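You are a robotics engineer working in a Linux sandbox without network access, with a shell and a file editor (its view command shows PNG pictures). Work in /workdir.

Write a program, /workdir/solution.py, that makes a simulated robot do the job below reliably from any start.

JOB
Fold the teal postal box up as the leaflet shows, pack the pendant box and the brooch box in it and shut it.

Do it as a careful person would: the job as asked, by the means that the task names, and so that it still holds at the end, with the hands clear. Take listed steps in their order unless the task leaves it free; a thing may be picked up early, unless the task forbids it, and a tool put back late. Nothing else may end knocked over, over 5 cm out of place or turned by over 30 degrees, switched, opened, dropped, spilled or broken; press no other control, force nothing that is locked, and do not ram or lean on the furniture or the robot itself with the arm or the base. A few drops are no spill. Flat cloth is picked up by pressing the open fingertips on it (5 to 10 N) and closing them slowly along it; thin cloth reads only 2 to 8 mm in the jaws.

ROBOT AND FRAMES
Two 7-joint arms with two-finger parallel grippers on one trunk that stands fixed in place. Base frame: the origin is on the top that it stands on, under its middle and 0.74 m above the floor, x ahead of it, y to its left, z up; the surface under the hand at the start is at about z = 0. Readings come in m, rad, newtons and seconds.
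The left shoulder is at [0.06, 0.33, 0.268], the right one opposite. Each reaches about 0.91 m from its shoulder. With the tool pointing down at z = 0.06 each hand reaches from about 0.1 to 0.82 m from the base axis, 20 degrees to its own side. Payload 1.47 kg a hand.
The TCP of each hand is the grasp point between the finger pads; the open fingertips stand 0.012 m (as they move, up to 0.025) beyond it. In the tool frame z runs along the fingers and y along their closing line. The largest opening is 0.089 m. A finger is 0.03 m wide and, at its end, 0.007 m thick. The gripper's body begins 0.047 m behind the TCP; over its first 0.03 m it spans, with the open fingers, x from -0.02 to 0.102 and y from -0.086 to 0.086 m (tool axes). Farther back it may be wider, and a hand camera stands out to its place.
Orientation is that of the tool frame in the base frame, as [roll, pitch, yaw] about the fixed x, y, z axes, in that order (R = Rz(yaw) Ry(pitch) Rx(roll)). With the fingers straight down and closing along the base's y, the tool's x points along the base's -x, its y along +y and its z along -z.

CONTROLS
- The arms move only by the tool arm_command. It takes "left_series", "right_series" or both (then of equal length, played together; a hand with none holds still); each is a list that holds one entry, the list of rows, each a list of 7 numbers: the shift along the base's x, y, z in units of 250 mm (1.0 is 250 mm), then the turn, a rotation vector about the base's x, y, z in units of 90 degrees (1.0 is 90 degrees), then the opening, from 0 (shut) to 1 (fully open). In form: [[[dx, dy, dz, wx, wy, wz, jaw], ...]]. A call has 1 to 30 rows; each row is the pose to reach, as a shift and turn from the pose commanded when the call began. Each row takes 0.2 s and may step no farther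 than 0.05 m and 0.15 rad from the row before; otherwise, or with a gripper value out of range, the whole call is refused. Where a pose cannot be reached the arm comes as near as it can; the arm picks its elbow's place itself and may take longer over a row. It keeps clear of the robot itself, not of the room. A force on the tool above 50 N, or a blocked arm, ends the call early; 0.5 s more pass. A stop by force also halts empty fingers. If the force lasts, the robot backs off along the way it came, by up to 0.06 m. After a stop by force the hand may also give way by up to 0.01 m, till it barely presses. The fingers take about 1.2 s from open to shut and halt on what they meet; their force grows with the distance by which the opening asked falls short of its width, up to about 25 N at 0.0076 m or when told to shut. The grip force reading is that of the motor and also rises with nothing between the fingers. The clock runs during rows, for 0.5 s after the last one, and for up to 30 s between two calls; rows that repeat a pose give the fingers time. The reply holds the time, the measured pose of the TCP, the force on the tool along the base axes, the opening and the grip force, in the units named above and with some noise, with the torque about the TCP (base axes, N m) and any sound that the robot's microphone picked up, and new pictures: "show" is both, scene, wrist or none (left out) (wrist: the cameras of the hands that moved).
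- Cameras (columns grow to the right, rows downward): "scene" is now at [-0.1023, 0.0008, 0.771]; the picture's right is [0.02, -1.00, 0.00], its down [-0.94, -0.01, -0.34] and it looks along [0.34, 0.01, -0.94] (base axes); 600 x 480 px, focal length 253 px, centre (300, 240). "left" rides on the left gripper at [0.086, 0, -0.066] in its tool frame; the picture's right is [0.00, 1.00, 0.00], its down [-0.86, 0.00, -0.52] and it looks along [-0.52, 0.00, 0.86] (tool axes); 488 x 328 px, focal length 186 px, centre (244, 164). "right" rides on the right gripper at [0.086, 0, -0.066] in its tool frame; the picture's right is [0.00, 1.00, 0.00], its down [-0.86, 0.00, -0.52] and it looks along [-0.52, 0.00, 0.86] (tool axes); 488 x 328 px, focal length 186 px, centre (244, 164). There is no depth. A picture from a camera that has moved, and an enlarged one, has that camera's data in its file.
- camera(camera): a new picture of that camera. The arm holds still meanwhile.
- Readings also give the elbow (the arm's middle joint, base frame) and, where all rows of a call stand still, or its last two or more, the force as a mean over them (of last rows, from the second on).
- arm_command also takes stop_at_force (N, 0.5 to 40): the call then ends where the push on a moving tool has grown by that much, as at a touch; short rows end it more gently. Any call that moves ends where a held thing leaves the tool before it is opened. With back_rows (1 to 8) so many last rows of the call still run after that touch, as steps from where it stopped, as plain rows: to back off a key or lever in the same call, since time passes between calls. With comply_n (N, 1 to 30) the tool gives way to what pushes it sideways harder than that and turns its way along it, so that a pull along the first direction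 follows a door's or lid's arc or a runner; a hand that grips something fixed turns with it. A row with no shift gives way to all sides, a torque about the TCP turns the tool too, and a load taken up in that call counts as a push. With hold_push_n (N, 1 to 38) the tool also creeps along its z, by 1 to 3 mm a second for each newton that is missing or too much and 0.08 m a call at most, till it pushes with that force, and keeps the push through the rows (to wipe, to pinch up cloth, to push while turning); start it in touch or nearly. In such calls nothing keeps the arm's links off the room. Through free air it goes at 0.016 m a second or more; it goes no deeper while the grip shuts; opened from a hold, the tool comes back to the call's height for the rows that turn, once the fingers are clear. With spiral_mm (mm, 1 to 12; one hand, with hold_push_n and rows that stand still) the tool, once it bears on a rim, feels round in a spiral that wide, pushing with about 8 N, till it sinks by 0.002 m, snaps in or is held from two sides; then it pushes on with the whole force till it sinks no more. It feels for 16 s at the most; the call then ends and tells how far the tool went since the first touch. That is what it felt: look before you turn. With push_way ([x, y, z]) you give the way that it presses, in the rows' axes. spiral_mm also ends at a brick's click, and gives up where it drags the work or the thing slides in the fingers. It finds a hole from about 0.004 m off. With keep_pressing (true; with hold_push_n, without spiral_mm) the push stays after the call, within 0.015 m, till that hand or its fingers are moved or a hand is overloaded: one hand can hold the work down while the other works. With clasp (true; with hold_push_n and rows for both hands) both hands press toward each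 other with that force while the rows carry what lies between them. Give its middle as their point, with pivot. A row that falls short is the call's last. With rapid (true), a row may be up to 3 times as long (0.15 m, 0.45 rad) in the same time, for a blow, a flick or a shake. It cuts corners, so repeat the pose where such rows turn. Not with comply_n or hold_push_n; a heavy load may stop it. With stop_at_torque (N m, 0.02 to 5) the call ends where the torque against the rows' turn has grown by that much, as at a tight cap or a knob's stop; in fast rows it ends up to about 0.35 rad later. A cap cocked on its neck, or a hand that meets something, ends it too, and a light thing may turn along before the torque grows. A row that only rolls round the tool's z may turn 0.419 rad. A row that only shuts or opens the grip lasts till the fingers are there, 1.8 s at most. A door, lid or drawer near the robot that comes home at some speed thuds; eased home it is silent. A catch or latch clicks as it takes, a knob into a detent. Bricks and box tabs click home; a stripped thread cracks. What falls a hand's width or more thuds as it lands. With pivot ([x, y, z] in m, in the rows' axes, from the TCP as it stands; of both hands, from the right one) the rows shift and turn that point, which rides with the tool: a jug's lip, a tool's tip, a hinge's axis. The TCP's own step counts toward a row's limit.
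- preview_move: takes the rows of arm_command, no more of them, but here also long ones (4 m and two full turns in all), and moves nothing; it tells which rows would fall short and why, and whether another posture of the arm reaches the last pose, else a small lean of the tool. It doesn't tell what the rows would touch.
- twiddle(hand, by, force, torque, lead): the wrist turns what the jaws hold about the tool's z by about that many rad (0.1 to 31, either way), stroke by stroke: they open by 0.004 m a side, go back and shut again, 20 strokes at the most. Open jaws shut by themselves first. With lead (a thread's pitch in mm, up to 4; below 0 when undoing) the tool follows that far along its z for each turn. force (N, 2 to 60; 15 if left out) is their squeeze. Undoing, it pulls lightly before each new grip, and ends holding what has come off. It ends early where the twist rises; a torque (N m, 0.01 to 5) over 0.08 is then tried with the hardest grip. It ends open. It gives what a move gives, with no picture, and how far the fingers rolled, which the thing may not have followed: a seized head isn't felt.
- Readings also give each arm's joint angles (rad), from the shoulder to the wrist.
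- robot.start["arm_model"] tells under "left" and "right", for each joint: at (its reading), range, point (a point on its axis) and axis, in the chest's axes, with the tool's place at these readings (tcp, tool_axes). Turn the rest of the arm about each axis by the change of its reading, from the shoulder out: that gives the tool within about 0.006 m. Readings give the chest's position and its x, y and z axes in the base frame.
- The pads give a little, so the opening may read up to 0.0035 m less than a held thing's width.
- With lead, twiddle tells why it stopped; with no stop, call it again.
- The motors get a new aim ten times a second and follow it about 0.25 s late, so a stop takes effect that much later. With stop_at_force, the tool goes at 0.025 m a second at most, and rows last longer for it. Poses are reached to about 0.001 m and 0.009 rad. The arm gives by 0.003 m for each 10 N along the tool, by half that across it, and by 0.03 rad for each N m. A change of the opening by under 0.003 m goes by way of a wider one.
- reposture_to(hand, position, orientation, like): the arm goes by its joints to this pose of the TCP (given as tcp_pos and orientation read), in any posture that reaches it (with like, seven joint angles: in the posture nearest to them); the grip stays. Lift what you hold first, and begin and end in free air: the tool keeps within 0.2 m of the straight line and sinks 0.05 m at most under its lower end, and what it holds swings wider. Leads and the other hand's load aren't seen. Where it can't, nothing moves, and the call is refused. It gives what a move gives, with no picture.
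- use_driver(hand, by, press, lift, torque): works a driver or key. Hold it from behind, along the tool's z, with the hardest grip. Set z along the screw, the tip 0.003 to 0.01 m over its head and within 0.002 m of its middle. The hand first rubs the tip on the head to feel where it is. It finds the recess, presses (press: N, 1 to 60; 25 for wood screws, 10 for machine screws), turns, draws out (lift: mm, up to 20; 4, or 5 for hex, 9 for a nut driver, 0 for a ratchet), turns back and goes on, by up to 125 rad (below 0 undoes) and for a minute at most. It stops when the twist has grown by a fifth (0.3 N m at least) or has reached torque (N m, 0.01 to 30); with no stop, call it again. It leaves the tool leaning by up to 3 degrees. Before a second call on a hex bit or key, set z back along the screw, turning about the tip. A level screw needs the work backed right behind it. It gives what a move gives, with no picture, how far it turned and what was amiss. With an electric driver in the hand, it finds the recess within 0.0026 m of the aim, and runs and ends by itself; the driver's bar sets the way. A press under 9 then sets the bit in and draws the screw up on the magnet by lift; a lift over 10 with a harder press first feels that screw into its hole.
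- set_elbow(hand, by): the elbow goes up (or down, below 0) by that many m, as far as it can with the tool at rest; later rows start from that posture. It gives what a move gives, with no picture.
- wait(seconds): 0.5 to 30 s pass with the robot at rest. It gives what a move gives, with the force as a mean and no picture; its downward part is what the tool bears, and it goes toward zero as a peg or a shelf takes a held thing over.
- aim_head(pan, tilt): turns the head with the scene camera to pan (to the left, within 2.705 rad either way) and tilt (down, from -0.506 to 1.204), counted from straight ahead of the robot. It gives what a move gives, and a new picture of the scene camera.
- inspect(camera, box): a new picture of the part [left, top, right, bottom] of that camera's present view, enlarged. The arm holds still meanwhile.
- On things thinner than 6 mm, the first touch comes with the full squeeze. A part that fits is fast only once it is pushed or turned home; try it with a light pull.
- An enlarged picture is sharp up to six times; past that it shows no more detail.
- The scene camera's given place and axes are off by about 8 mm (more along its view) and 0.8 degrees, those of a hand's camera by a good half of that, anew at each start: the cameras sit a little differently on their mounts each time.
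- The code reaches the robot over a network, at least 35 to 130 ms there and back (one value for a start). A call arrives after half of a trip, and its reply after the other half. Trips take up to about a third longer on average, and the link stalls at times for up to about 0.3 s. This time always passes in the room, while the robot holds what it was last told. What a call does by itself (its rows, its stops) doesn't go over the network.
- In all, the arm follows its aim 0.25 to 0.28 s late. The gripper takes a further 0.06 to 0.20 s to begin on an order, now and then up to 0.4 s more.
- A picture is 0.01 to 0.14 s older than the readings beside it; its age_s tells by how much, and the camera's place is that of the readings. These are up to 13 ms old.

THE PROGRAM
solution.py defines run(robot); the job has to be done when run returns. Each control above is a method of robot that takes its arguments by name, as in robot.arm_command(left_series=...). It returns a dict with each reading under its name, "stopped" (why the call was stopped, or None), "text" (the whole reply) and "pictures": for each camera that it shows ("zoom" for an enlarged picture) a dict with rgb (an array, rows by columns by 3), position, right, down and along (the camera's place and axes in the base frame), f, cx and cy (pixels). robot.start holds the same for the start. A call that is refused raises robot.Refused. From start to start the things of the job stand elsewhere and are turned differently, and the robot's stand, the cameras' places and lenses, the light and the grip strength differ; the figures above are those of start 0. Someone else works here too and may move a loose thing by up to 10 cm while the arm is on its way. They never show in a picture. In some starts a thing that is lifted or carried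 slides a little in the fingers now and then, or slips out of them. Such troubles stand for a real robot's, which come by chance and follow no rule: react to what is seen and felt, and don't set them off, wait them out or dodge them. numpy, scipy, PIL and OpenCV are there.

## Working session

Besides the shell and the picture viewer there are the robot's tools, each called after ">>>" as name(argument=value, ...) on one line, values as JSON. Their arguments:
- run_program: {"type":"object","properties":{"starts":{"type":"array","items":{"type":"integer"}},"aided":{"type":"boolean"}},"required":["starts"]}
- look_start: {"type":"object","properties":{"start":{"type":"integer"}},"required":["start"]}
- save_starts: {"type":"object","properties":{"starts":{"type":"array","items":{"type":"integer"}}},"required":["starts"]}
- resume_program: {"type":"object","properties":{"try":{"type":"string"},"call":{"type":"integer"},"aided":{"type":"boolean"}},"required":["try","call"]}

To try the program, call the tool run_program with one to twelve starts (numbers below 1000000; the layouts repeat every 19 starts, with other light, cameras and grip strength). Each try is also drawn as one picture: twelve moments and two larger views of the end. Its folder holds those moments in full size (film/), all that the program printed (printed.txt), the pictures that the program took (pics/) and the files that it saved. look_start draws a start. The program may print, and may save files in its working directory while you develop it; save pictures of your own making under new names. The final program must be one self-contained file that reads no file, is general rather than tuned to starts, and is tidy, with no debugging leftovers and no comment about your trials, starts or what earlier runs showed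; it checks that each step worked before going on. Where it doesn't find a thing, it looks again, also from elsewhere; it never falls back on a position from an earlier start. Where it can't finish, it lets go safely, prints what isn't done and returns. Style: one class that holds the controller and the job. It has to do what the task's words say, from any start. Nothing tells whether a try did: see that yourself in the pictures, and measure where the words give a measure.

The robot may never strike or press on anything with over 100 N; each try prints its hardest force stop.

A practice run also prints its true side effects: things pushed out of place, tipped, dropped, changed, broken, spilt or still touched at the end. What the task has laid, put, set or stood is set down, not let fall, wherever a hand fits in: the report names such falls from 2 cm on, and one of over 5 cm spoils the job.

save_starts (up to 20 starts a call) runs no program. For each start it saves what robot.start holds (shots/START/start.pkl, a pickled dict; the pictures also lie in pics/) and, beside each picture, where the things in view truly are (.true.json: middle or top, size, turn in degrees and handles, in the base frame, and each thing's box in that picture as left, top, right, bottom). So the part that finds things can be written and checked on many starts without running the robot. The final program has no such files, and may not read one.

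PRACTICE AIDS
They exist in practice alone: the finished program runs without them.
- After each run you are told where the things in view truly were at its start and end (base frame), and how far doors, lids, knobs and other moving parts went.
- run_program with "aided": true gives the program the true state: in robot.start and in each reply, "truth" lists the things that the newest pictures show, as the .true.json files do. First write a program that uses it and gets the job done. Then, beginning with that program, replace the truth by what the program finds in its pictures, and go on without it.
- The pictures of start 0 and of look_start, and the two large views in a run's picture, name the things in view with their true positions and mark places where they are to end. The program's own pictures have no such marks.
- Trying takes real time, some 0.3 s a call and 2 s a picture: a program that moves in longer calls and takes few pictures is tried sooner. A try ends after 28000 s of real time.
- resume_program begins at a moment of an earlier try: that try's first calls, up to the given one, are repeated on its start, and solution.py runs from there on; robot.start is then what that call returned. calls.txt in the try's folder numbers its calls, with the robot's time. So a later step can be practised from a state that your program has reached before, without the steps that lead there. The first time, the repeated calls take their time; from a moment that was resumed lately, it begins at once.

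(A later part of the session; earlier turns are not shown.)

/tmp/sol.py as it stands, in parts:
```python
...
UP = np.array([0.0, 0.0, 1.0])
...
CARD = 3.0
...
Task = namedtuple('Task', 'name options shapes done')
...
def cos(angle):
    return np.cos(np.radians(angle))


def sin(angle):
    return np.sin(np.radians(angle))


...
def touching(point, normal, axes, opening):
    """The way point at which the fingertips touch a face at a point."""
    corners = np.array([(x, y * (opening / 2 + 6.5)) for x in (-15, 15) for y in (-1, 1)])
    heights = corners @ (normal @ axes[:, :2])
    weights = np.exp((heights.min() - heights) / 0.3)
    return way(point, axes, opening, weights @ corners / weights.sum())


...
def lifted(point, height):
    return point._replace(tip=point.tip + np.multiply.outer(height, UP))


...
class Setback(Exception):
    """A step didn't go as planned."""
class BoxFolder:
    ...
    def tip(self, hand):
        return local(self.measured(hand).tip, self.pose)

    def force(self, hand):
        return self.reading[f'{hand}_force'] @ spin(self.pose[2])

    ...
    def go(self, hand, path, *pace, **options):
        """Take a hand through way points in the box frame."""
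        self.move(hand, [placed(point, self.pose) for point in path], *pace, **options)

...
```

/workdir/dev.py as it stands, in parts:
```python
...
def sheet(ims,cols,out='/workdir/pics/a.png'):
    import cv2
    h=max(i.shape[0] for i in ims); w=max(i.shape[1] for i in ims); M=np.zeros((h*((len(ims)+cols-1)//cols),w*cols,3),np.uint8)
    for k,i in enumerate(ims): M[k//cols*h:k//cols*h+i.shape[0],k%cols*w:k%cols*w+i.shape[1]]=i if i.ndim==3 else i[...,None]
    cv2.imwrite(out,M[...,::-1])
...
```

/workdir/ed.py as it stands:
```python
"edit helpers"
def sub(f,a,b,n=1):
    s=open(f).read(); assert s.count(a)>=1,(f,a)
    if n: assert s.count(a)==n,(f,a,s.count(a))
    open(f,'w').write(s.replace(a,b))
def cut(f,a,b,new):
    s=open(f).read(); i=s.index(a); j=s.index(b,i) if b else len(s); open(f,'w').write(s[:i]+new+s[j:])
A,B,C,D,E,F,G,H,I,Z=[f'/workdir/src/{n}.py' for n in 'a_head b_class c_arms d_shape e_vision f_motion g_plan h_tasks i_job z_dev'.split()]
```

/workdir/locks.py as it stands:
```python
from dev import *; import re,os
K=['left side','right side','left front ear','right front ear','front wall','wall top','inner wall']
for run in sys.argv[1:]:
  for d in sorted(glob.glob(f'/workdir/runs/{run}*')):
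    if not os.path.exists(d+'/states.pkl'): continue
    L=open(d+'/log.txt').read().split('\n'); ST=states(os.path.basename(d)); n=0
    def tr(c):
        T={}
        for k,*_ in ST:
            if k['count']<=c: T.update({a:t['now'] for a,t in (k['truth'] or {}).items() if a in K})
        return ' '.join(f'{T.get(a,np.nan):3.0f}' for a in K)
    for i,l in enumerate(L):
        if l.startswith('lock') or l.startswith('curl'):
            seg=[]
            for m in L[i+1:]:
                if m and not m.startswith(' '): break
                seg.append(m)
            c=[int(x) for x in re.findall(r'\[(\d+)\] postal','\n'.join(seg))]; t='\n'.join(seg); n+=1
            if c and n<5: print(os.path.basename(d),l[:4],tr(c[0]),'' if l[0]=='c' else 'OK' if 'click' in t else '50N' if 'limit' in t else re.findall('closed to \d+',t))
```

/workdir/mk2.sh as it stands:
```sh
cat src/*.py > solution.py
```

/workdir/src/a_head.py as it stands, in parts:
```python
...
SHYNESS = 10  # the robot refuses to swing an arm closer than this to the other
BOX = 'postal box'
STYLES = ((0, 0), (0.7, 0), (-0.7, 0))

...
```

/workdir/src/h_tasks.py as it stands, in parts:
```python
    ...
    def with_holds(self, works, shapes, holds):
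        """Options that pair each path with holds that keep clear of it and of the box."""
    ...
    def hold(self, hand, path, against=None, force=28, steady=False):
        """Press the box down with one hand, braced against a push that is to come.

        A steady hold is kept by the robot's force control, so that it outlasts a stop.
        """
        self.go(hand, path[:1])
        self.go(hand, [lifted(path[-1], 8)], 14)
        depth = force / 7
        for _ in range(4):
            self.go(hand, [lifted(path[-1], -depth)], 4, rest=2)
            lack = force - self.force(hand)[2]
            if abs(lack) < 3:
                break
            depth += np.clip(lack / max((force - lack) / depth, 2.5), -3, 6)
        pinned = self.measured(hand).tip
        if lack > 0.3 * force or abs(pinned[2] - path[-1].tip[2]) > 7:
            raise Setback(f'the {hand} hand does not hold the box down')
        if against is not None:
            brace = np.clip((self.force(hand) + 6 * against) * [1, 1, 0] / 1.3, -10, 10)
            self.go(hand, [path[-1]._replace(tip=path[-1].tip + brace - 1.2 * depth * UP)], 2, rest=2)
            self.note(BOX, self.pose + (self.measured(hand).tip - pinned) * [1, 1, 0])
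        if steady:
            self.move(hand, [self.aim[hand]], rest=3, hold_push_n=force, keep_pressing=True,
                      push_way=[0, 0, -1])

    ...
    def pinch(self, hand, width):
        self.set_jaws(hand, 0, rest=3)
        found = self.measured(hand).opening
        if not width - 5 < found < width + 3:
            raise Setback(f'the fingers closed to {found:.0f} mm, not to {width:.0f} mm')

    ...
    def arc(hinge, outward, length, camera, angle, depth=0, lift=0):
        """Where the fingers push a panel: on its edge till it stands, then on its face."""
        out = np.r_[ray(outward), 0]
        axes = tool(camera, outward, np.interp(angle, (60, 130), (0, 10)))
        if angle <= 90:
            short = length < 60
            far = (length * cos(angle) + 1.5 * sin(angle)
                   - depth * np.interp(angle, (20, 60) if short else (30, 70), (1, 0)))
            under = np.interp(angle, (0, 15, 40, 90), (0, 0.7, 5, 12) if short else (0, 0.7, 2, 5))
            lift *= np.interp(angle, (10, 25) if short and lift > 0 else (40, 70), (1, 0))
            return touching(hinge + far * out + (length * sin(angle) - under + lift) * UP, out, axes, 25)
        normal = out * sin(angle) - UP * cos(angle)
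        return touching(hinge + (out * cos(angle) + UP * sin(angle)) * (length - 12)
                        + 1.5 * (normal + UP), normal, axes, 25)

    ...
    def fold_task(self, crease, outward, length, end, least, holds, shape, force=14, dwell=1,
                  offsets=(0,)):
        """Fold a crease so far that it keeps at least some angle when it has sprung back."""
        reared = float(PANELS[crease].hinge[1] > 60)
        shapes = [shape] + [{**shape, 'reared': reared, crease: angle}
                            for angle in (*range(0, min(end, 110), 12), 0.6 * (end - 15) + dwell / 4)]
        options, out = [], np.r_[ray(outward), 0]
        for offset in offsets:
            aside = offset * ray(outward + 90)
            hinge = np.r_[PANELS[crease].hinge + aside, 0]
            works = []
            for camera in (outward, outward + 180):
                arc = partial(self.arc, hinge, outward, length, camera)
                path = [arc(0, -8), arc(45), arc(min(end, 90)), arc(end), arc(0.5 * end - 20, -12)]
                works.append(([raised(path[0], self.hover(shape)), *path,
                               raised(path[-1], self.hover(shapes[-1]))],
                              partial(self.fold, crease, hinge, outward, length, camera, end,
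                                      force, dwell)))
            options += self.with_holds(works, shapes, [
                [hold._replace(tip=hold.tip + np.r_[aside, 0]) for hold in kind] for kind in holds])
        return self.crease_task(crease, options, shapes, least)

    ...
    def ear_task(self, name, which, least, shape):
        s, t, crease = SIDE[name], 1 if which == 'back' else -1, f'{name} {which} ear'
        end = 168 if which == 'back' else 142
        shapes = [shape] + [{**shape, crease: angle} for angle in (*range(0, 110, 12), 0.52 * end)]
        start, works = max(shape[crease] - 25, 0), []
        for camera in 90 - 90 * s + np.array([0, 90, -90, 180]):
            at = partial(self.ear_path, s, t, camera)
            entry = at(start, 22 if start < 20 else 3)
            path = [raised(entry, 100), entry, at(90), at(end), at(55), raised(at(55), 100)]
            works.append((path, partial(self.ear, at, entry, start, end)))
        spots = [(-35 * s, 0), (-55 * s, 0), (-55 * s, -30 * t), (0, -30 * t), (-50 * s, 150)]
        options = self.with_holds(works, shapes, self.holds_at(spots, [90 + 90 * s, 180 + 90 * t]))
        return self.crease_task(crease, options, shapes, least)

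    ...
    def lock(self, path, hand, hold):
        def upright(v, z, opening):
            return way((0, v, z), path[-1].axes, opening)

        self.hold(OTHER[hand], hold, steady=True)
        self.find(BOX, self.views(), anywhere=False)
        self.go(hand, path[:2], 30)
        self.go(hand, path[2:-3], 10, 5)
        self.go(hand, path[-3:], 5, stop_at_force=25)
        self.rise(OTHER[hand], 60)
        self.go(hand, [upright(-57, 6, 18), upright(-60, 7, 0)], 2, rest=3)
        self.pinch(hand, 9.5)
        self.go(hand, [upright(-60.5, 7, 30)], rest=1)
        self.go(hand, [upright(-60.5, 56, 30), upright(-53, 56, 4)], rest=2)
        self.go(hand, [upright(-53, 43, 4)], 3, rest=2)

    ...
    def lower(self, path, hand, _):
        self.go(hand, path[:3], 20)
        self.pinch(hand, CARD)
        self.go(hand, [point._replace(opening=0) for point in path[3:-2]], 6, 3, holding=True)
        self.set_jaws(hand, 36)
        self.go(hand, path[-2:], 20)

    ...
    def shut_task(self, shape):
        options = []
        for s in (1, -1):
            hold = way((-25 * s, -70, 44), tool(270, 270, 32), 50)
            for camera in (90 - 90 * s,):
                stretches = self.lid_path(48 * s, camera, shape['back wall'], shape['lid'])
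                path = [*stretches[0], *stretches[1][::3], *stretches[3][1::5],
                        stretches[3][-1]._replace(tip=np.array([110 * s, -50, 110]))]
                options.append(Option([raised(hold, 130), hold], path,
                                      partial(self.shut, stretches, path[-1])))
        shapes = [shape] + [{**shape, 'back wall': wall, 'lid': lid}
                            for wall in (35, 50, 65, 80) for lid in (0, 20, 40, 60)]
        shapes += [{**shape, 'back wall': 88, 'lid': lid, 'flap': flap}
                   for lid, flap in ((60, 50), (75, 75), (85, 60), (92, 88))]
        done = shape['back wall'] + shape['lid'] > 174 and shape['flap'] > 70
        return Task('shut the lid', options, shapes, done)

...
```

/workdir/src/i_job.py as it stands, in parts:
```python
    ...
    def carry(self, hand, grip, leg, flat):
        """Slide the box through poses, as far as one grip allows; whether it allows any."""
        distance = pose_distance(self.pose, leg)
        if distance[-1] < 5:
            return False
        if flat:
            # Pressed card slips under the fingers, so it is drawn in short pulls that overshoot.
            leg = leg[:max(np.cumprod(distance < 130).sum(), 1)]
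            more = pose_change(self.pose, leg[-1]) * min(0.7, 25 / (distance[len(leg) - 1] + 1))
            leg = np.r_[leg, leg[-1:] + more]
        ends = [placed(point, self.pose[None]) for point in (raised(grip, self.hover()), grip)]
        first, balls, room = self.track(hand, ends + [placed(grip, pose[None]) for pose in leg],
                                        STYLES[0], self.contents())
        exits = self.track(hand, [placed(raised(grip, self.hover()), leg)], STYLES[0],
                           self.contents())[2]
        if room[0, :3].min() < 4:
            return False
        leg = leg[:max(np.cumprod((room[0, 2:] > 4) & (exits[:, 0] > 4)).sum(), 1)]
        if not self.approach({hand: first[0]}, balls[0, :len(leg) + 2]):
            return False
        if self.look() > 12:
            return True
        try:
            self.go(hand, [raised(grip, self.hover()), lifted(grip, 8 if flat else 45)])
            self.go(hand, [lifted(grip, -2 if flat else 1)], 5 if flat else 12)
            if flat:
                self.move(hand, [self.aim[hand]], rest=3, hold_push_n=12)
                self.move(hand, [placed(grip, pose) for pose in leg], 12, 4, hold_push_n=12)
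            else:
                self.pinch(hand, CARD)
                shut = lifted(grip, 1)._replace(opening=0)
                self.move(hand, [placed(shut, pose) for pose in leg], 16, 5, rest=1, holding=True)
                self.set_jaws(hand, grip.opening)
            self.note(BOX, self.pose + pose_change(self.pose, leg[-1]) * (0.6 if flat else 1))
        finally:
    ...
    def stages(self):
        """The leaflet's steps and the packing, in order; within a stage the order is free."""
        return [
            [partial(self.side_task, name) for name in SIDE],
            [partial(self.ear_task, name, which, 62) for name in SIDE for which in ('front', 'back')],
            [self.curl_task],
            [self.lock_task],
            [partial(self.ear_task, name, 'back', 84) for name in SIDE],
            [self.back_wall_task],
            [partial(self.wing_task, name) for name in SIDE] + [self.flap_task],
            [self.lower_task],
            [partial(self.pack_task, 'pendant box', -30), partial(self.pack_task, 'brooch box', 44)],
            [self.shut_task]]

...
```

```bash
cd /workdir; sed -i "s/re.findall('closed/re.findall(r'closed/" locks.py; T(){ awk -v a=$2 -v b=$3 '$1>=a && $1<=b' runs/$1/trace.txt; echo; }; T 070_start2 102 116; T 070_start2 125 139;  T 070_start2 174 200; T 070_start2 281 286; T 070_start2 295 300; T 070_start10 321 336; T 070_start2 345 360; ls runs/070_start2/pics | sed -n 40,75p | tr '\n' ' '; grep -n "camera\|aim_head" runs/070_start2/calls.txt | sed -n 37,72p | cut -d: -f1 | tr '\n' ' '
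```

```text
102 l [-34.7  29.2  99.7] w24 [-0.5  0.2 -0.3] [-0.1  0.3 -0.1]
103 l [-34.1  30.8  10.6] w24 [-0.6  0.2  0.2] [-0.2 -0.3  0.1]
104 l [-33.6  30.2   2.9] w25 [-3.3 -0.5 13.9] [ 0.2  0.3 -0.3]
105 l [-31.   30.6   1.9] w26 [-7.9 -0.4 28.8] [-0.1 -0.3  0.2]
106 l [-31.   30.4   1.9] w26 [-7.8  1.3 34.9] [-0.2 -1.4  0.2]
107 r [154.7  27.9   6.2] w25 [-6.5 -0.1 34.7] [ 0.6  0.7 -0.5]
108 r [153.9  31.    0.1] w25 [-6.8  1.1 35. ] [ 1.1 -2.4  6.5]
109 r [148.2  30.4   0.3] w25 [-6.1  0.3 34. ] [14.6  4.1  9.5]
110 r [148.2  30.4   0.3] w25 [-7.2  1.3 34.4] [17.6  4.7 13.7]
111 r [148.2  30.    0.3] w25 [-7.3  0.7 34.6] [11.9  6.1  3.4]
112 r [148.   29.1   0.6] w25 [-8.2  0.1 35.6] [15.7  5.5  3. ]
113 r [124.4  29.6  37.5] w24 [-2.1 -0.6  5.2] [ 1.4 -0.5 -1.3]
115 r [122.2  28.7 100.9] w30 [-1.3 -0.1  5.7] [0.1 0.6 0.5]
116 l [-31.3  30.5  97.3] w29 [-0.   0.3  0.3] [-0.1  0.8  0. ]

125 l [-34.9  30.8  99.5] w24 [ 0.5 -0.4  0.9] [-0.2  0.1  0.1]
126 l [-34.4  28.4  10.1] w24 [-0.6 -0.4  0.3] [-0.  -0.2  0.4]
127 l [-34.5  30.5   2.8] w24 [-4.2 -0.9 14.5] [-0.3  0.2 -0.3]
128 l [-34.2  30.2   2.6] w25 [-10.8  -0.8  27.4] [ 0.1 -0.3  0.3]
129 l [-34.   29.9   2.5] w25 [-4.5  0.2 28.5] [ 0.4 -0.5  0.6]
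130 r [141.   30.5  12.3] w25 [-2.4 -0.7 26.9] [5.5 1.4 1.4]
131 r [104.7  30.   31.2] w25 [-3.1 -0.5 28. ] [ 2.7 -0.4  2.5]
132 r [78.6 30.2 22.2] w25 [-3.8 -0.4 28. ] [7.4 1.  4. ]
137 r [132.1  30.6  27.5] w30 [-3.5 -0.8 27.2] [-0.4 -0.7 -0.2]
138 r [132.9  31.2 102. ] w36 [-4.4 -0.1 28.4] [ 0.4 -0.5 -0.9]
139 l [-40.2  30.3  98.9] w30 [-0.4  0.5 -0.3] [ 0.4  0.  -1.2]

174 r [ 37.1 -29.  100.1] w44 [ 0.4 -0.1  0. ] [ 0.1 -0.3 -0.6]
175 r [ 35.5 -28.3  17.3] w44 [0.1 1.6 0.3] [-0.3 -0.5 -0.7]
176 r [ 35.7 -31.    8.1] w44 [-0.1 -0.4 -0.3] [0.1 0.1 7.4]
177 r [ 35.6 -31.3   7.2] w46 [ 0.2 -0.1 -0.4] [-0.3  6.4 25.2]
178 r [ 35.4 -30.6   6.9] w46 [-0.2 -0.1  0.6] [ 7.9  2.3 24.3]
179 l [-155.1  -29.1    7. ] w25 [0.2 1.3 0.4] [ 8.4  2.1 24.8]
180 l [-153.8  -29.4    0.3] w25 [ 2.1 -1.   3.4] [ 6.6  1.3 24.6]
181 l [-145.3  -30.6    0.3] w25 [-2.7 -0.4  3.7] [ 7.1  1.8 24.8]
182 l [-145.3  -30.7    0.5] w25 [-8.2 -0.   1.1] [ 5.6  2.3 25.6]
183 l [-145.2  -30.8    2.3] w25 [-13.1   1.1   0.1] [ 5.7  1.5 25.1]
184 l [-145.2  -30.8    0.4] w25 [-8.9 -2.3  3.1] [ 5.3  2.3 24. ]
185 l [-145.1  -30.9    0.5] w25 [-10.4  -1.8   2.5] [ 6.3  1.2 24.4]
186 l [-104.   -30.5   31.8] w25 [-2.3 -0.7  2. ] [ 6.3  2.  24. ]
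187 l [-78.8 -30.2  22.4] w25 [-2.7 -1.5  3.6] [ 6.9  0.8 24.4]
192 l [-132.5  -29.7   28.2] w30 [ 0.2 -0.6  0.8] [ 5.9  1.4 24.1]
193 l [-132.7  -31.3  101. ] w36 [-0.8 -0.8  0.8] [ 5.1  1.1 24.5]
194 r [ 32.6 -24.5  98.6] w50 [ 0.4 -0.8 -0.5] [0.7 0.4 0.6]

281 r [ 34.9 149.7 100.7] w42 [-0.4  1.  -0.4] [ 0.4 -0.3 -1. ]
282 r [ 34.9 150.9  14.7] w42 [ 0.4 -0.2 -0.3] [-0.4 -0.  -0.6]
283 r [ 34.9 152.5   6.3] w45 [ 0.7 -0.1  1. ] [ 4.3 -5.7 29. ]
285 l [-127.9  -99.7   99. ] w31 [ 0.4 -0.2  0.2] [ 4.1 -0.4 13.2]
286 r [ 35.4 151.   98.9] w48 [-0.4 -0.3 -0.2] [ 0.6 -0.1 -0.6]

295 r [ 35.5 150.4  99.8] w44 [-0.6 -0.3 -0.6] [-0.7  1.2 -0.1]
296 r [ 36.  149.6  15.3] w44 [ 0.  -0.1 -0.2] [-0.3 -0.1 -0.4]
297 r [ 34.  150.4   6.6] w47 [-0.5 -0.2 -1. ] [11.  -4.3 41.2]
298 r [ 32.9 150.4   7.3] w42 [-0.1  0.4 -0.5] [ 0.9 -0.8 11.3]
299 r [ 32.9 150.5   7.3] w42 [ 0.4  0.8 -0.6] [ 0.7 -1.1 11.4]
300 r [ 32.8 150.8   6.7] w44 [-1.  -0.2  0.1] [ 4.7 -2.1 25.2]

321 l [ -0.   23.8 100.7] w44 [-0.2  0.1  0. ] [0.6 1.1 0. ]
322 l [-0.  24.8 18. ] w44 [ 0.8  0.1 -0.3] [-0.2  0.5  0.6]
323 l [-2.4 22.9  8.2] w44 [-0.5 -2.5  8.6] [-0.4 -0.6 -0.7]
324 l [-3.2 22.8  7.3] w47 [ 5.6  1.  33.2] [-1.   0.9 -0.2]
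325 l [-3.4 22.9  7.6] w46 [ 5.2 -0.1 29.1] [ 0.1  0.2 -0.1]
326 l [-3.2 22.9  7.5] w46 [ 4.4  2.1 26.1] [-0.1  0.1  0.3]
330 r [  -0.4 -167.6   27.8] w42 [ 4.2  2.2 25.9] [ 0.9  0.  -0.4]
331 r [  1.1 -47.3  40.3] w39 [ 4.4 -0.8 25.9] [-14.6   4.3  34.8]
332 r [  1.4 -49.4  43.2] w30 [0.8 1.8 5.1] [-2.9 -5.9  6. ]
334 r [  3.4 -47.2  70. ] w36 [0.2 0.1 1. ] [1.3 0.3 2.1]
336 r [  1.9 -47.1  99.4] w36 [0.1 0.1 0.2] [-1.4 -1.  -0.6]

345 r [ -0.1  23.6 109.8] w44 [0.1 0.5 0.3] [-0.5  0.3 -0.6]
346 r [ 1.6 24.2 17.1] w44 [0.  0.  0.3] [-0.8  0.4 -0.5]
347 r [-0.4 24.1  8.7] w45 [ 0.3 -0.4 -0.5] [ 1.3 -0.6 11.1]
348 r [-1.  24.3  8.3] w46 [-0.8  0.1  0.5] [ 7.6 -3.8 29.4]
349 r [-1.  24.3  8.3] w46 [ 0.1 -0.4  0. ] [ 6.4 -4.2 28.7]
353 l [  -0.7 -167.2   29.8] w42 [ 0.  -0.6 -0.7] [ 6.2 -4.2 29.1]
354 l [  0.7 -44.9  38.9] w44 [-0.8 -3.6 19.5] [ 5.7 -2.5 27.6]
355 l [  0.5 -53.9  12.4] w39 [-0.  -9.5 13.7] [ 5.5 -3.1 28.2]
356 r [ 0.5 22.6 60.1] w50 [ 0.4 -1.1  8.1] [ 0.4  0.3 -1.1]
357 l [  0.2 -57.3  10.5] w33 [0.2 0.2 5.4] [-1.3 -0.2 -0.4]
358 l [  0.1 -57.4  10.5] w33 [0.5 1.  6.7] [ 0.1 -0.  -0.1]
359 l [ -0.2 -61.5 101.2] w37 [-0.   0.8  0.3] [-0.2  0.5  0.4]
360 r [  0.8  23.3 109.6] w56 [-0.1 -0.3 -0.1] [-0.3  0.4  0.7]

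099_scene.png 100_left.json 100_left.png 101_right.json 101_right.png 110_scene.json 110_scene.png 111_left.json 111_left.png 112_right.json 112_right.png 120_scene.json 120_scene.png 121_left.json 121_left.png 122_right.json 122_right.png 140_scene.json 140_scene.png 141_left.json 141_left.png 142_right.json 142_right.png 145_scene.json 145_scene.png 146_left.json 146_left.png 147_right.json 147_right.png 159_scene.json 159_scene.png 160_left.json 160_left.png 161_right.json 161_right.png 165_scene.json 142 143 148 149 150 157 158 159 171 172 173 189 190 191 195 196 197 202 203 204 208 209 210 220 221 222 225 226 227 237 238 239 243 244 245 256 
```

```bash
cd /workdir; cat > pv.py <<'E'
"pv.py RUN counts... : pictures taken by these calls"
from dev import *; import cv2
d=glob.glob(f'/workdir/runs/{sys.argv[1]}*')[0]; L=open(d+'/calls.txt').read().split('\n')
P=sorted(glob.glob(d+'/pics/*.png'),key=lambda p:int(p.split('/')[-1].split('_')[0]))[3:]
M=dict(zip([int(l.split()[0]) for l in L if 'camera' in l or 'aim_head' in l],P))
ims=[cv2.imread(M[int(a)])[...,::-1] for a in sys.argv[2:]]
sheet([i[70:398,56:544] if i.shape[0]>400 else i for i in ims],3)
E
python pv.py 070_start2 117 118 119 195 196 197 287 288 289
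```

```text
(no output)
```

View /workdir/pics/a.png

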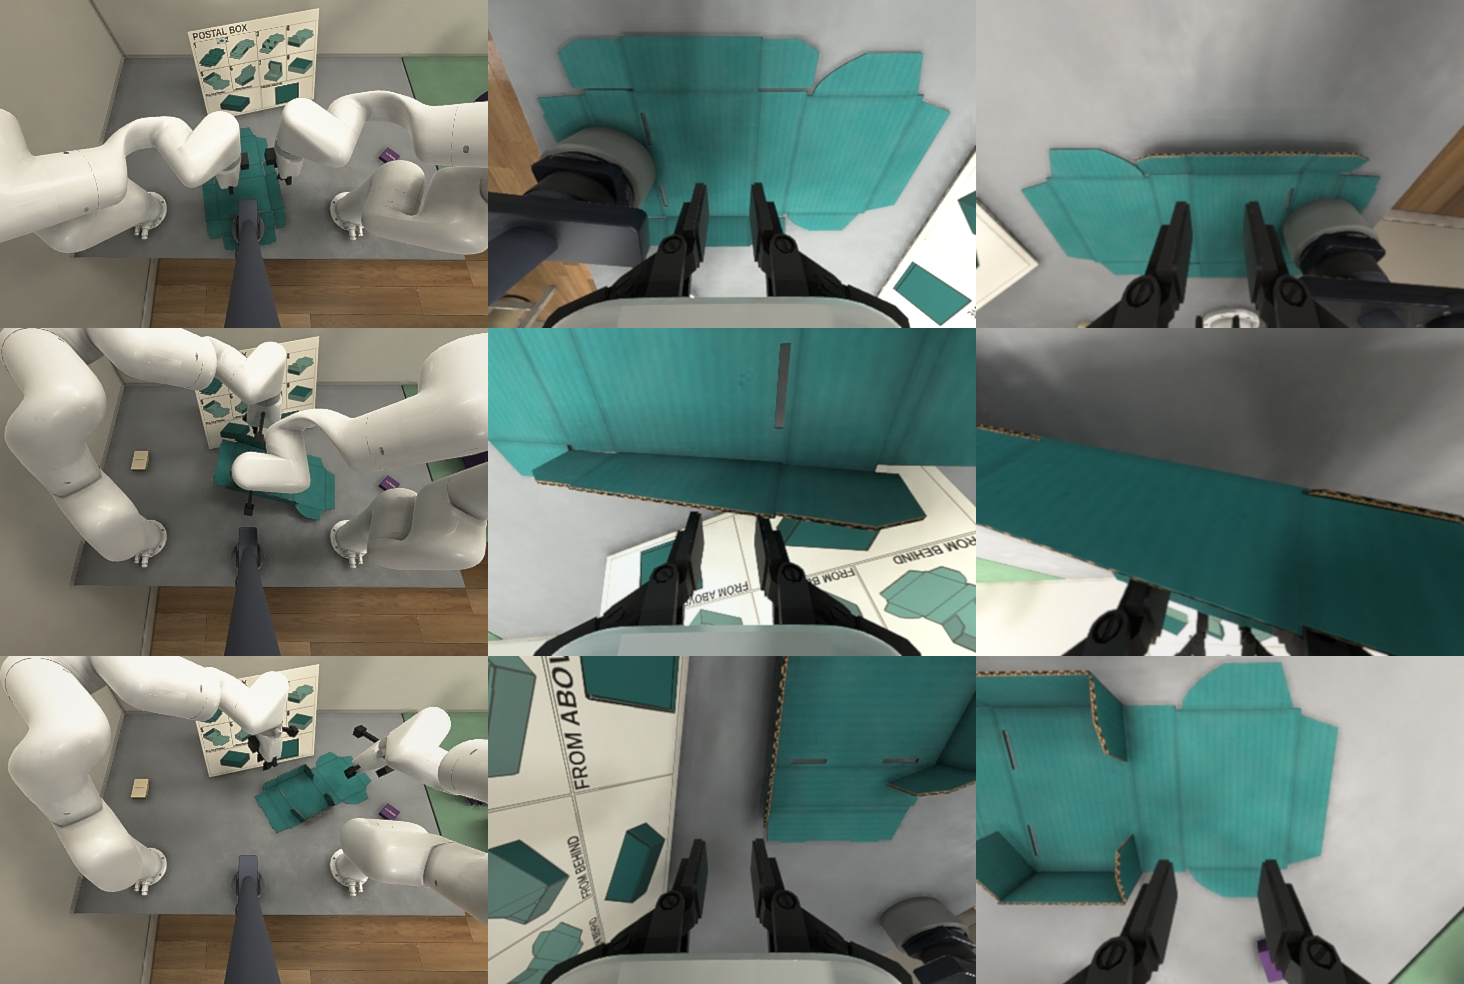

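```bash
cd /workdir; for r in 2 9 10 11; do echo "-- $r"; grep -A3 -E "\-16[0-9]\.[0-9] +(2[6-9]|3[01])\.[0-9]\] w4[12]" runs/070_start$r/trace.txt | grep -v "\-16[0-9]\.[0-9] " ; done; cat exp_lock.py; grep -n "ear with" -A2 runs/070_start11/log.txt | grep "e=" | cut -c1-110
```

```text
-- 2
354 l [  0.7 -44.9  38.9] w44 [-0.8 -3.6 19.5] [ 5.7 -2.5 27.6]
355 l [  0.5 -53.9  12.4] w39 [-0.  -9.5 13.7] [ 5.5 -3.1 28.2]
356 r [ 0.5 22.6 60.1] w50 [ 0.4 -1.1  8.1] [ 0.4  0.3 -1.1]
-- 9
-- 10
331 r [  1.1 -47.3  40.3] w39 [ 4.4 -0.8 25.9] [-14.6   4.3  34.8]
332 r [  1.4 -49.4  43.2] w30 [0.8 1.8 5.1] [-2.9 -5.9  6. ]
334 r [  3.4 -47.2  70. ] w36 [0.2 0.1 1. ] [1.3 0.3 2.1]
--
355 r [  1.1 -50.8  26.8] w31 [ 5.9  0.9 28.7] [-1.4 -0.6  6.6]
356 r [  1.5 -54.6  11.9] w24 [ 7.3  2.7 28.3] [ 0.1 -3.1  1.6]
358 r [ -0.8 -51.    3.9] w32 [ 6.7  2.5 28.5] [ 0.1  1.6 -0.7]
-- 11
294 r [  0.1 -49.7  24.7] w31 [ 5.4 -1.2 27.7] [ 0.4 -1.2  0.9]
295 r [ -0.2 -52.4   6.9] w26 [ 4.  -0.5 28.6] [0.3 3.  3.1]
296 l [ 1.5 24.2 59.4] w50 [0.  0.1 0. ] [-0.4  1.2  2. ]
def angles(g,cams=('scene',)):
    R=[g.robot.camera(camera=c) for c in cams]; g.count+=len(cams)
    return {t['name'].replace('teal postal box','').strip().replace('lid ','') or BOX:t for r in R for t in r.get('truth') or []}
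def watch(g, hand, cams=None, keys=('front wall', 'wall top', 'inner wall', 'left front ear', 'right front ear', 'left side', 'right side')):
    T = angles(g, cams or [OTHER[hand], 'scene'])
    m = g.measured(hand); ax = spin(g.pose[2]).T @ m.axes; tips = sorted([g.tip(hand) + s * ax[:, 1] * m.opening / 2 for s in (1, -1)], key=lambda t: t[1])
    builtins.print(g.count, *[f'({-64 - t[1]:.0f},{t[2]:.0f})' for t in tips], f'w{m.opening:.0f}', g.force(hand)[1:].round(), *[f"{T[k]['now']:.0f}" if k in T else '?' for k in keys])
def lock(self, path, hand, hold):
    self.hold(OTHER[hand], hold, steady=True)
    self.find(BOX, self.views(), anywhere=False)
    self.go(hand, path[:2], 30)
    for p in spaced(path[1:], 13, 9)[4:]:
        self.go(hand, [p], 10, 5, rest=1)
        watch(self, hand)
    raise SystemExit
BoxFolder.lock = lock
def side_task(self, name, shape):
    s = SIDE[name]
    holds = self.holds_at([(-u * s, 0) for u in (20, 35, 50, 62)], [90 + 90 * s])
    return self.fold_task(f'{name} side', 90 - 90 * s, 44.5, 142, 60, holds, shape, dwell=0.9, offsets=(0, 30, -30))
BoxFolder.side_task = side_task
def run(robot):
    try: BoxFolder(robot).run()
    except SystemExit: pass
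25-   [166] postal  q0.69 205,62,-5 err 0.1 -0.1 0.5 lbe=89
28-   [190] postal  q0.66 204,61,-5 err -0.7 -0.7 0.3 rfe=77(74)
31-   [211] postal  q0.69 205,61,-5 err -0.3 -0.8 0.4 rbe=89
38-   [244] postal  q0.73 179,-90,96 err 0.0 -0.3 -0.2 lfe=76(74)
```

```bash
cd /workdir; export OMP_NUM_THREADS=1; python - <<'E'
from ed import *
sub(H,'''        done = shape['back wall'] + shape['lid'] > 174 and shape['flap'] > 70
        return Task('shut the lid', options, shapes, done)''','''        return Task('shut the lid', options, shapes, shape['back wall'] + shape['lid'] > 174)''')
sub(H,'''            options += self.with_holds(works, shapes, [
                [hold._replace(tip=hold.tip + np.r_[aside, 0]) for hold in kind] for kind in holds])
''','''            along = np.r_[aside[0], max(aside[1], SLOTS), 0]
            options += self.with_holds(works, shapes, [
                [hold._replace(tip=hold.tip + along) for hold in kind] for kind in holds])
''')
sub(H,'''        spots = [(-35 * s, 0), (-55 * s, 0), (-55 * s, -30 * t), (0, -30 * t), (-50 * s, 150)]
''','''        far = max(-30 * t, SLOTS)
        spots = [(-35 * s, 0), (-55 * s, 0), (-55 * s, far), (0, far), (-50 * s, 150)]
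''')
sub(A,"BOX = 'postal box'\n","SLOTS = -20  # a hand that presses on the floor ahead of this v may catch in the tabs' slots\nBOX = 'postal box'\n")
sub(H,'''        depth = force / 7
        for _ in range(4):
            self.go(hand, [lifted(path[-1], -depth)], 4, rest=2)
            lack = force - self.force(hand)[2]
            if abs(lack) < 3:
                break
            depth += np.clip(lack / max((force - lack) / depth, 2.5), -3, 6)
''','''        depth = 1
        for _ in range(7):
            self.go(hand, [lifted(path[-1], -depth)], 4, rest=2)
            lack = force - self.force(hand)[2]
            if -6 < lack < 3:
                break
            depth += np.clip(lack / max((force - lack) / max(depth, 1), 3), -2, 2)
''')
sub(H,"(0, 0.7, 5, 12) if short","(0, 0.7, 5, 7) if short")
sub(H,'''        return touching(hinge + (out * cos(angle) + UP * sin(angle)) * (length - 12)
                        + 1.5 * (normal + UP), normal, axes, 25)''','''        far = length - np.interp(angle, (90, 110), (7, 12))
        return touching(hinge + (out * cos(angle) + UP * sin(angle)) * far + 1.5 * (normal + UP),
                        normal, axes, 25)''')
sub(H,'''        self.go(hand, path[2:-3], 10, 5)
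''','''        self.go(hand, path[2:-3], 10, 5, rest=1)
        if self.tip(hand)[2] > path[-4].tip[2] + 8:
            raise Setback('the inner wall does not roll over the ears')
''')
sub(H,"end = 168 if which == 'back' else 142","end = 168 if which == 'back' else 160")
sub(I,"name, which, 62)","name, which, 79)")
sub(I,'''            self.go(hand, [lifted(grip, -2 if flat else 1)], 5 if flat else 12)
            if flat:
''','''            if flat:
                self.go(hand, [lifted(grip, -1)], 5)
''')
sub(I,'''            else:
                self.pinch(hand, CARD)
                shut =''','''            else:
                self.go(hand, [lifted(grip, 1)], 5, stop_at_force=12)
                self.pinch(hand, CARD)
                shut =''')
E
sh mk2.sh
```

```text
(no output)
```

>>> run_program(starts=[12,13,14,16], aided=true)

```text
start 12: the program ran to its end; ended at 1011 s after 598 calls; force stops 1, the hardest at 51 N; side effects: none; picture: runs/071_start12/film.png
truly, at the start (base frame, m): teal postal box middle [0.191, -0.025, 0.002], turned 78.0 degrees; pendant box middle [0.259, -0.233, 0.009], turned -169.0 degrees; teal postal box inside top [0.19, -0.025, 0.003], turned 78.0 degrees; brooch box middle [0.243, 0.183, 0.009], turned 29.0 degrees; teal postal box right front ear middle [0.301, 0.064, 0.002], turned to -0.0 degrees (shut 90.0, open 0.0); teal postal box inner wall middle [0.327, -0.053, 0.002], turned to -0.0 degrees (shut 90.0, open 0.0); teal postal box left front ear middle [0.257, -0.15, 0.002], turned to -0.0 degrees (shut 90.0, open 0.0); teal postal box wall top middle [0.302, -0.048, 0.002], turned to -0.0 degrees (shut 90.0, open 0.0); teal postal box front wall middle [0.276, -0.043, 0.002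], turned to -0.0 degrees (shut 90.0, open 0.0); teal postal box right side middle [0.213, 0.082, 0.002], turned to 0.0 degrees (shut 90.0, open 0.0); teal postal box left side middle [0.169, -0.132, 0.002], turned to 0.0 degrees (shut 90.0, open 0.0); teal postal box right back ear middle [0.129, 0.099, 0.002], turned to 0.0 degrees (shut 90.0, open 0.0); teal postal box back wall middle [0.106, -0.008, 0.002], turned to -0.0 degrees (shut 90.0, open 0.0); teal postal box left back ear middle [0.085, -0.115, 0.002], turned to 0.0 degrees (shut 90.0, open 0.0)
truly, at the end (base frame, m): teal postal box inside top [0.313, -0.006, 0.003], turned 9.0 degrees; teal postal box wall top middle [0.323, -0.068, 0.047], turned to 84.4 degrees (shut 90.0, open 0.0); teal postal box front wall middle [0.323, -0.071, 0.024], turned to 89.4 degrees (shut 90.0, open 0.0); teal postal box inner wall middle [0.322, -0.064, 0.025], turned to 94.6 degrees (shut 90.0, open 0.0); teal postal box lid flap middle [0.321, -0.06, 0.025], turned to 85.9 degrees (shut 90.0, open 0.0); teal postal box back wall middle [0.304, 0.057, 0.024], turned to 87.8 degrees (shut 90.0, open 0.0); teal postal box lid middle [0.312, -0.001, 0.045], turned to 93.8 degrees (shut 90.0, open 0.0); teal postal box right lid wing middle [0.392, 0.009, 0.028], turned to 94.5 degrees (shut 90.0, open 0.0); teal postal box left side middle [0.228, -0.02, 0.024], turned to 89.4 degrees (shut 90.0, open 0.0); teal postal box right side middle [0.399, 0.006, 0.024], turned to 89.8 degrees (shut 90.0, open 0.0)
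truly, parts that move: teal postal box right front ear turns from 90 (shut) to 0 (open) degrees: -0 at the start, -4.9 to 159 on the way, 89.6 at the end; teal postal box inner wall turns from 90 (shut) to 0 (open) degrees: -0 at the start, -0 to 108.5 on the way, 94.6 at the end; teal postal box left front ear turns from 90 (shut) to 0 (open) degrees: -0 at the start, -9.8 to 159.7 on the way, 89.6 at the end; teal postal box wall top turns from 90 (shut) to 0 (open) degrees: -0 at the start, -0 to 98.1 on the way, 84.4 at the end; teal postal box front wall turns from 90 (shut) to 0 (open) degrees: -0 at the start, -0 to 90.6 on the way, 89.4 at the end; teal postal box right side turns from 90 (shut) to 0 (open) degrees: 0 at the start, 0 to 136.8 on the way, 89.8 at the end; teal postal box left side turns from 90 (shut) to 0 (open) degrees: 0 at the start, 0 to 139.1 on the way, 89.4 at the end; teal postal box right back ear turns from 90 (shut) to 0 (open) degrees: 0 at the start, -4.9 to 168.7 on the way, 89.5 at the end
   STOP 86 stopped in row 3 (right hand): the force on the tool passed its limit  [-0.8, 0.0, -0.5] [-5.3, -14.5, 38.4]
  setback: the right hand was stopped: stopped in row 3 (right hand): the force on the tool passed its limit at 51 N (the readings are from after the stop); the commanded pose is now the measured one
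  setback: the fingers closed to 0 mm, not to 50 mm
The postal box is folded, packed and shut.

start 13: the program ran to its end; ended at 996 s after 578 calls; force stops 0; side effects: none; picture: runs/071_start13/film.png
truly, at the start (base frame, m): teal postal box middle [0.193, -0.014, 0.002], turned 117.0 degrees; pendant box middle [0.266, -0.277, 0.009], turned 63.0 degrees; teal postal box inside top [0.192, -0.015, 0.003], turned 117.0 degrees; brooch box middle [0.085, 0.215, 0.009], turned -108.0 degrees; teal postal box inner wall middle [0.317, 0.048, 0.002], turned to -0.0 degrees (shut 90.0, open 0.0); teal postal box wall top middle [0.294, 0.036, 0.002], turned to -0.0 degrees (shut 90.0, open 0.0); teal postal box front wall middle [0.271, 0.025, 0.002], turned to -0.0 degrees (shut 90.0, open 0.0); teal postal box left front ear middle [0.322, -0.072, 0.002], turned to -0.0 degrees (shut 90.0, open 0.0); teal postal box right front ear middle [0.224, 0.123, 0.002], turned to -0.0 degrees (shut 90.0, open 0.0); teal postal box left side middle [0.242, -0.112, 0.002], turned to 0.0 degrees (shut 90.0, open 0.0); teal postal box left back ear middle [0.165, -0.15, 0.002], turned to 0.0 degrees (shut 90.0, open 0.0); teal postal box right side middle [0.144, 0.083, 0.002], turned to 0.0 degrees (shut 90.0, open 0.0)
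truly, at the end (base frame, m): teal postal box inside top [0.278, 0.035, 0.003], turned 179.0 degrees; teal postal box wall top middle [0.278, 0.097, 0.047], turned to 84.0 degrees (shut 90.0, open 0.0); teal postal box front wall middle [0.278, 0.101, 0.024], turned to 89.4 degrees (shut 90.0, open 0.0); teal postal box inner wall middle [0.278, 0.094, 0.025], turned to 95.0 degrees (shut 90.0, open 0.0); teal postal box lid middle [0.277, 0.029, 0.044], turned to 94.7 degrees (shut 90.0, open 0.0); teal postal box left lid wing middle [0.358, 0.03, 0.028], turned to 93.6 degrees (shut 90.0, open 0.0); teal postal box left side middle [0.364, 0.035, 0.024], turned to 89.6 degrees (shut 90.0, open 0.0); teal postal box back wall middle [0.277, -0.029, 0.024], turned to 87.3 degrees (shut 90.0, open 0.0); teal postal box right side middle [0.191, 0.038, 0.024], turned to 89.7 degrees (shut 90.0, open 0.0)
truly, parts that move: teal postal box inner wall turns from 90 (shut) to 0 (open) degrees: -0 at the start, -0 to 108.2 on the way, 95 at the end; teal postal box wall top turns from 90 (shut) to 0 (open) degrees: -0 at the start, -0 to 102.7 on the way, 84 at the end; teal postal box front wall turns from 90 (shut) to 0 (open) degrees: -0 at the start, -0 to 90.6 on the way, 89.4 at the end; teal postal box left front ear turns from 90 (shut) to 0 (open) degrees: -0 at the start, -6.1 to 159.9 on the way, 89.6 at the end; teal postal box right front ear turns from 90 (shut) to 0 (open) degrees: -0 at the start, -5.2 to 158.9 on the way, 89.6 at the end; teal postal box left side turns from 90 (shut) to 0 (open) degrees: 0 at the start, 0 to 137.4 on the way, 89.6 at the end; teal postal box left back ear turns from 90 (shut) to 0 (open) degrees: 0 at the start, -6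 to 167.5 on the way, 89.4 at the end; teal postal box right side turns from 90 (shut) to 0 (open) degrees: 0 at the start, 0 to 136.9 on the way, 89.7 at the end
  setback: the left hand was stopped: stopped in row 18 (left hand): the held thing left the tool; the commanded pose is now the measured one
The postal box is folded, packed and shut.

start 14: the program ran to its end; ended at 618 s after 400 calls; force stops 0; side effects: none; picture: runs/071_start14/film.png
truly, at the start (base frame, m): teal postal box middle [0.236, 0.261, 0.002], turned -154.0 degrees; pendant box middle [0.492, 0.265, 0.009], turned 66.0 degrees; teal postal box inside top [0.237, 0.259, 0.003], turned -154.0 degrees; brooch box middle [0.118, -0.009, 0.009], turned -78.0 degrees; postal box leaflet middle [0.516, -0.048, 0.133], turned -140.0 degrees; teal postal box left lid wing middle [0.401, 0.151, 0.002], turned to 0.0 degrees (shut 90.0, open 0.0); teal postal box lid flap middle [0.345, 0.041, 0.002], turned to 0.0 degrees (shut 90.0, open 0.0); teal postal box lid middle [0.311, 0.11, 0.002], turned to -0.0 degrees (shut 90.0, open 0.0); teal postal box left back ear middle [0.372, 0.232, 0.002], turned to 0.0 degrees (shut 90.0, open 0.0); teal postal box left front ear middle [0.294, 0.389, 0.002], turned to -0.0 degrees (shut 90.0, open 0.0); teal postal box back wall middle [0.275, 0.183, 0.002], turned to -0.0 degrees (shut 90.0, open 0.0); teal postal box right lid wing middle [0.224, 0.064, 0.002], turned to 0.0 degrees (shut 90.0, open 0.0); teal postal box left side middle [0.334, 0.309, 0.002], turned to 0.0 degrees (shut 90.0, open 0.0); teal postal box inner wall middle [0.175, 0.384, 0.002], turned to -0.0 degrees (shut 90.0, open 0.0); teal postal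 box wall top middle [0.186, 0.361, 0.002], turned to -0.0 degrees (shut 90.0, open 0.0); teal postal box front wall middle [0.197, 0.338, 0.002], turned to -0.0 degrees (shut 90.0, open 0.0)
truly, at the end (base frame, m): teal postal box middle [0.44, 0.235, 0.002], turned 127.0 degrees; pendant box middle [0.748, 0.251, 0.009], turned 45.0 degrees; teal postal box inside top [0.438, 0.234, 0.003], turned 127.0 degrees; brooch box middle [0.7, 0.35, 0.009], turned 0.0 degrees; teal postal box right back ear middle [0.305, 0.271, 0.002], turned to 0.3 degrees (shut 90.0, open 0.0); teal postal box right side middle [0.374, 0.323, 0.002], turned to 0.2 degrees (shut 90.0, open 0.0); teal postal box back wall middle [0.37, 0.184, 0.002], turned to 0.0 degrees (shut 90.0, open 0.0); teal postal box right lid wing middle [0.243, 0.212, 0.002], turned to 0.1 degrees (shut 90.0, open 0.0); teal postal box lid middle [0.305, 0.135, 0.002], turned to 0.0 degrees (shut 90.0, open 0.0); teal postal box right front ear middle [0.446, 0.376, 0.002], turned to 0.1 degrees (shut 90.0, open 0.0); teal postal box left back ear middle [0.424, 0.112, 0.024], turned to -0.8 degrees (shut 90.0, open 0.0); teal postal box left side middle [0.493, 0.163, 0.024], turned to 82.0 degrees (shut 90.0, open 0.0); teal postal box front wall middle [0.509, 0.287, 0.002], turned to 0.1 degrees (shut 90.0, open 0.0); teal postal box wall top middle [0.53, 0.303, 0.002], turned to -0.0 degrees (shut 90.0, open 0.0); postal box leaflet middle [0.516, -0.048, 0.133], turned -140.0 degrees; teal postal box lid flap middle [0.243, 0.089, 0.002], turned to -0.0 degrees (shut 90.0, open 0.0)
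truly, parts that move: teal postal box left lid wing turns from 90 (shut) to 0 (open) degrees: 0 at the start, 0 to 0 on the way, 0 at the end; teal postal box lid flap turns from 90 (shut) to 0 (open) degrees: 0 at the start, 0 to 0 on the way, -0 at the end; teal postal box lid turns from 90 (shut) to 0 (open) degrees: -0 at the start, -0.1 to 0.1 on the way, 0 at the end; teal postal box left back ear turns from 90 (shut) to 0 (open) degrees: 0 at the start, -7.1 to 0.1 on the way, -0.8 at the end; teal postal box left front ear turns from 90 (shut) to 0 (open) degrees: -0 at the start, -7.1 to -0 on the way, -0.9 at the end; teal postal box back wall turns from 90 (shut) to 0 (open) degrees: -0 at the start, -0 to 0.3 on the way, 0 at the end; teal postal box right lid wing turns from 90 (shut) to 0 (open) degrees: 0 at the start, 0 to 0.1 on the way, 0.1 at the end; teal postal box left side turns from 90 (shut) to 0 (open) degrees: 0 at the start, 0 to 137.9 on the way, 82 at the end
  setback: the right hand does not hold the box down
  setback: the right hand does not hold the box down
Not done: could not fold the right side.

start 16: the program ran to its end; ended at 1184 s after 655 calls; force stops 0; side effects: none; picture: runs/071_start16/film.png
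truly, at the start (base frame, m): teal postal box middle [0.16, 0.007, 0.002], turned -86.0 degrees; pendant box middle [0.159, 0.235, 0.009], turned 171.0 degrees; teal postal box inside top [0.161, 0.008, 0.003], turned -86.0 degrees; brooch box middle [0.346, -0.213, 0.009], turned 143.0 degrees; teal postal box right lid wing middle [0.337, -0.079, 0.002], turned to 0.0 degrees (shut 90.0, open 0.0); teal postal box right back ear middle [0.253, -0.095, 0.002], turned to 0.0 degrees (shut 90.0, open 0.0); postal box leaflet middle [0.549, 0.012, 0.133], turned -100.0 degrees; teal postal box left lid wing middle [0.323, 0.118, 0.002], turned to 0.0 degrees (shut 90.0, open 0.0); teal postal box lid middle [0.327, 0.02, 0.002], turned to -0.0 degrees (shut 90.0, open 0.0); teal postal box lid flap middle [0.404, 0.025, 0.002], turned to 0.0 degrees (shut 90.0, open 0.0); teal postal box right side middle [0.167, -0.101, 0.002], turned to 0.0 degrees (shut 90.0, open 0.0); teal postal box back wall middle [0.246, 0.014, 0.002], turned to -0.0 degrees (shut 90.0, open 0.0); teal postal box left back ear middle [0.238, 0.122, 0.002], turned to 0.0 degrees (shut 90.0, open 0.0); teal postal box left side middle [0.152, 0.116, 0.002], turned to 0.0 degrees (shut 90.0, open 0.0); teal postal box right front ear middle [0.078, -0.108, 0.002], turned to -0.0 degrees (shut 90.0, open 0.0)
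truly, at the end (base frame, m): teal postal box inside top [0.256, -0.22, 0.003], turned 11.0 degrees; teal postal box wall top middle [0.269, -0.282, 0.047], turned to 81.4 degrees (shut 90.0, open 0.0); teal postal box lid middle [0.255, -0.215, 0.045], turned to 94.3 degrees (shut 90.0, open 0.0); teal postal box inner wall middle [0.268, -0.278, 0.025], turned to 97.6 degrees (shut 90.0, open 0.0); teal postal box lid flap middle [0.267, -0.274, 0.025], turned to 85.3 degrees (shut 90.0, open 0.0); teal postal box front wall middle [0.269, -0.285, 0.024], turned to 89.4 degrees (shut 90.0, open 0.0); teal postal box right lid wing middle [0.335, -0.201, 0.028], turned to 94.6 degrees (shut 90.0, open 0.0); teal postal box right side middle [0.341, -0.205, 0.024], turned to 89.7 degrees (shut 90.0, open 0.0); teal postal box back wall middle [0.244, -0.158, 0.024], turned to 87.3 degrees (shut 90.0, open 0.0); teal postal box left side middle [0.171, -0.239, 0.024], turned to 89.5 degrees (shut 90.0, open 0.0); postal box leaflet middle [0.549, 0.012, 0.133], turned -100.0 degrees
truly, parts that move: teal postal box right lid wing turns from 90 (shut) to 0 (open) degrees: 0 at the start, 0 to 170.5 on the way, 94.6 at the end; teal postal box right back ear turns from 90 (shut) to 0 (open) degrees: 0 at the start, -7.3 to 165 on the way, 89.4 at the end; teal postal box left lid wing turns from 90 (shut) to 0 (open) degrees: 0 at the start, 0 to 170.3 on the way, 94.3 at the end; teal postal box lid turns from 90 (shut) to 0 (open) degrees: -0 at the start, -0.3 to 94.4 on the way, 94.3 at the end; teal postal box lid flap turns from 90 (shut) to 0 (open) degrees: 0 at the start, 0 to 93.4 on the way, 85.3 at the end; teal postal box right side turns from 90 (shut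) to 0 (open) degrees: 0 at the start, 0 to 138 on the way, 89.7 at the end; teal postal box back wall turns from 90 (shut) to 0 (open) degrees: -0 at the start, -0.3 to 90.6 on the way, 87.3 at the end; teal postal box left back ear turns from 90 (shut) to 0 (open) degrees: 0 at the start, -6.5 to 168.8 on the way, 89.4 at the end
The postal box is folded, packed and shut.
```

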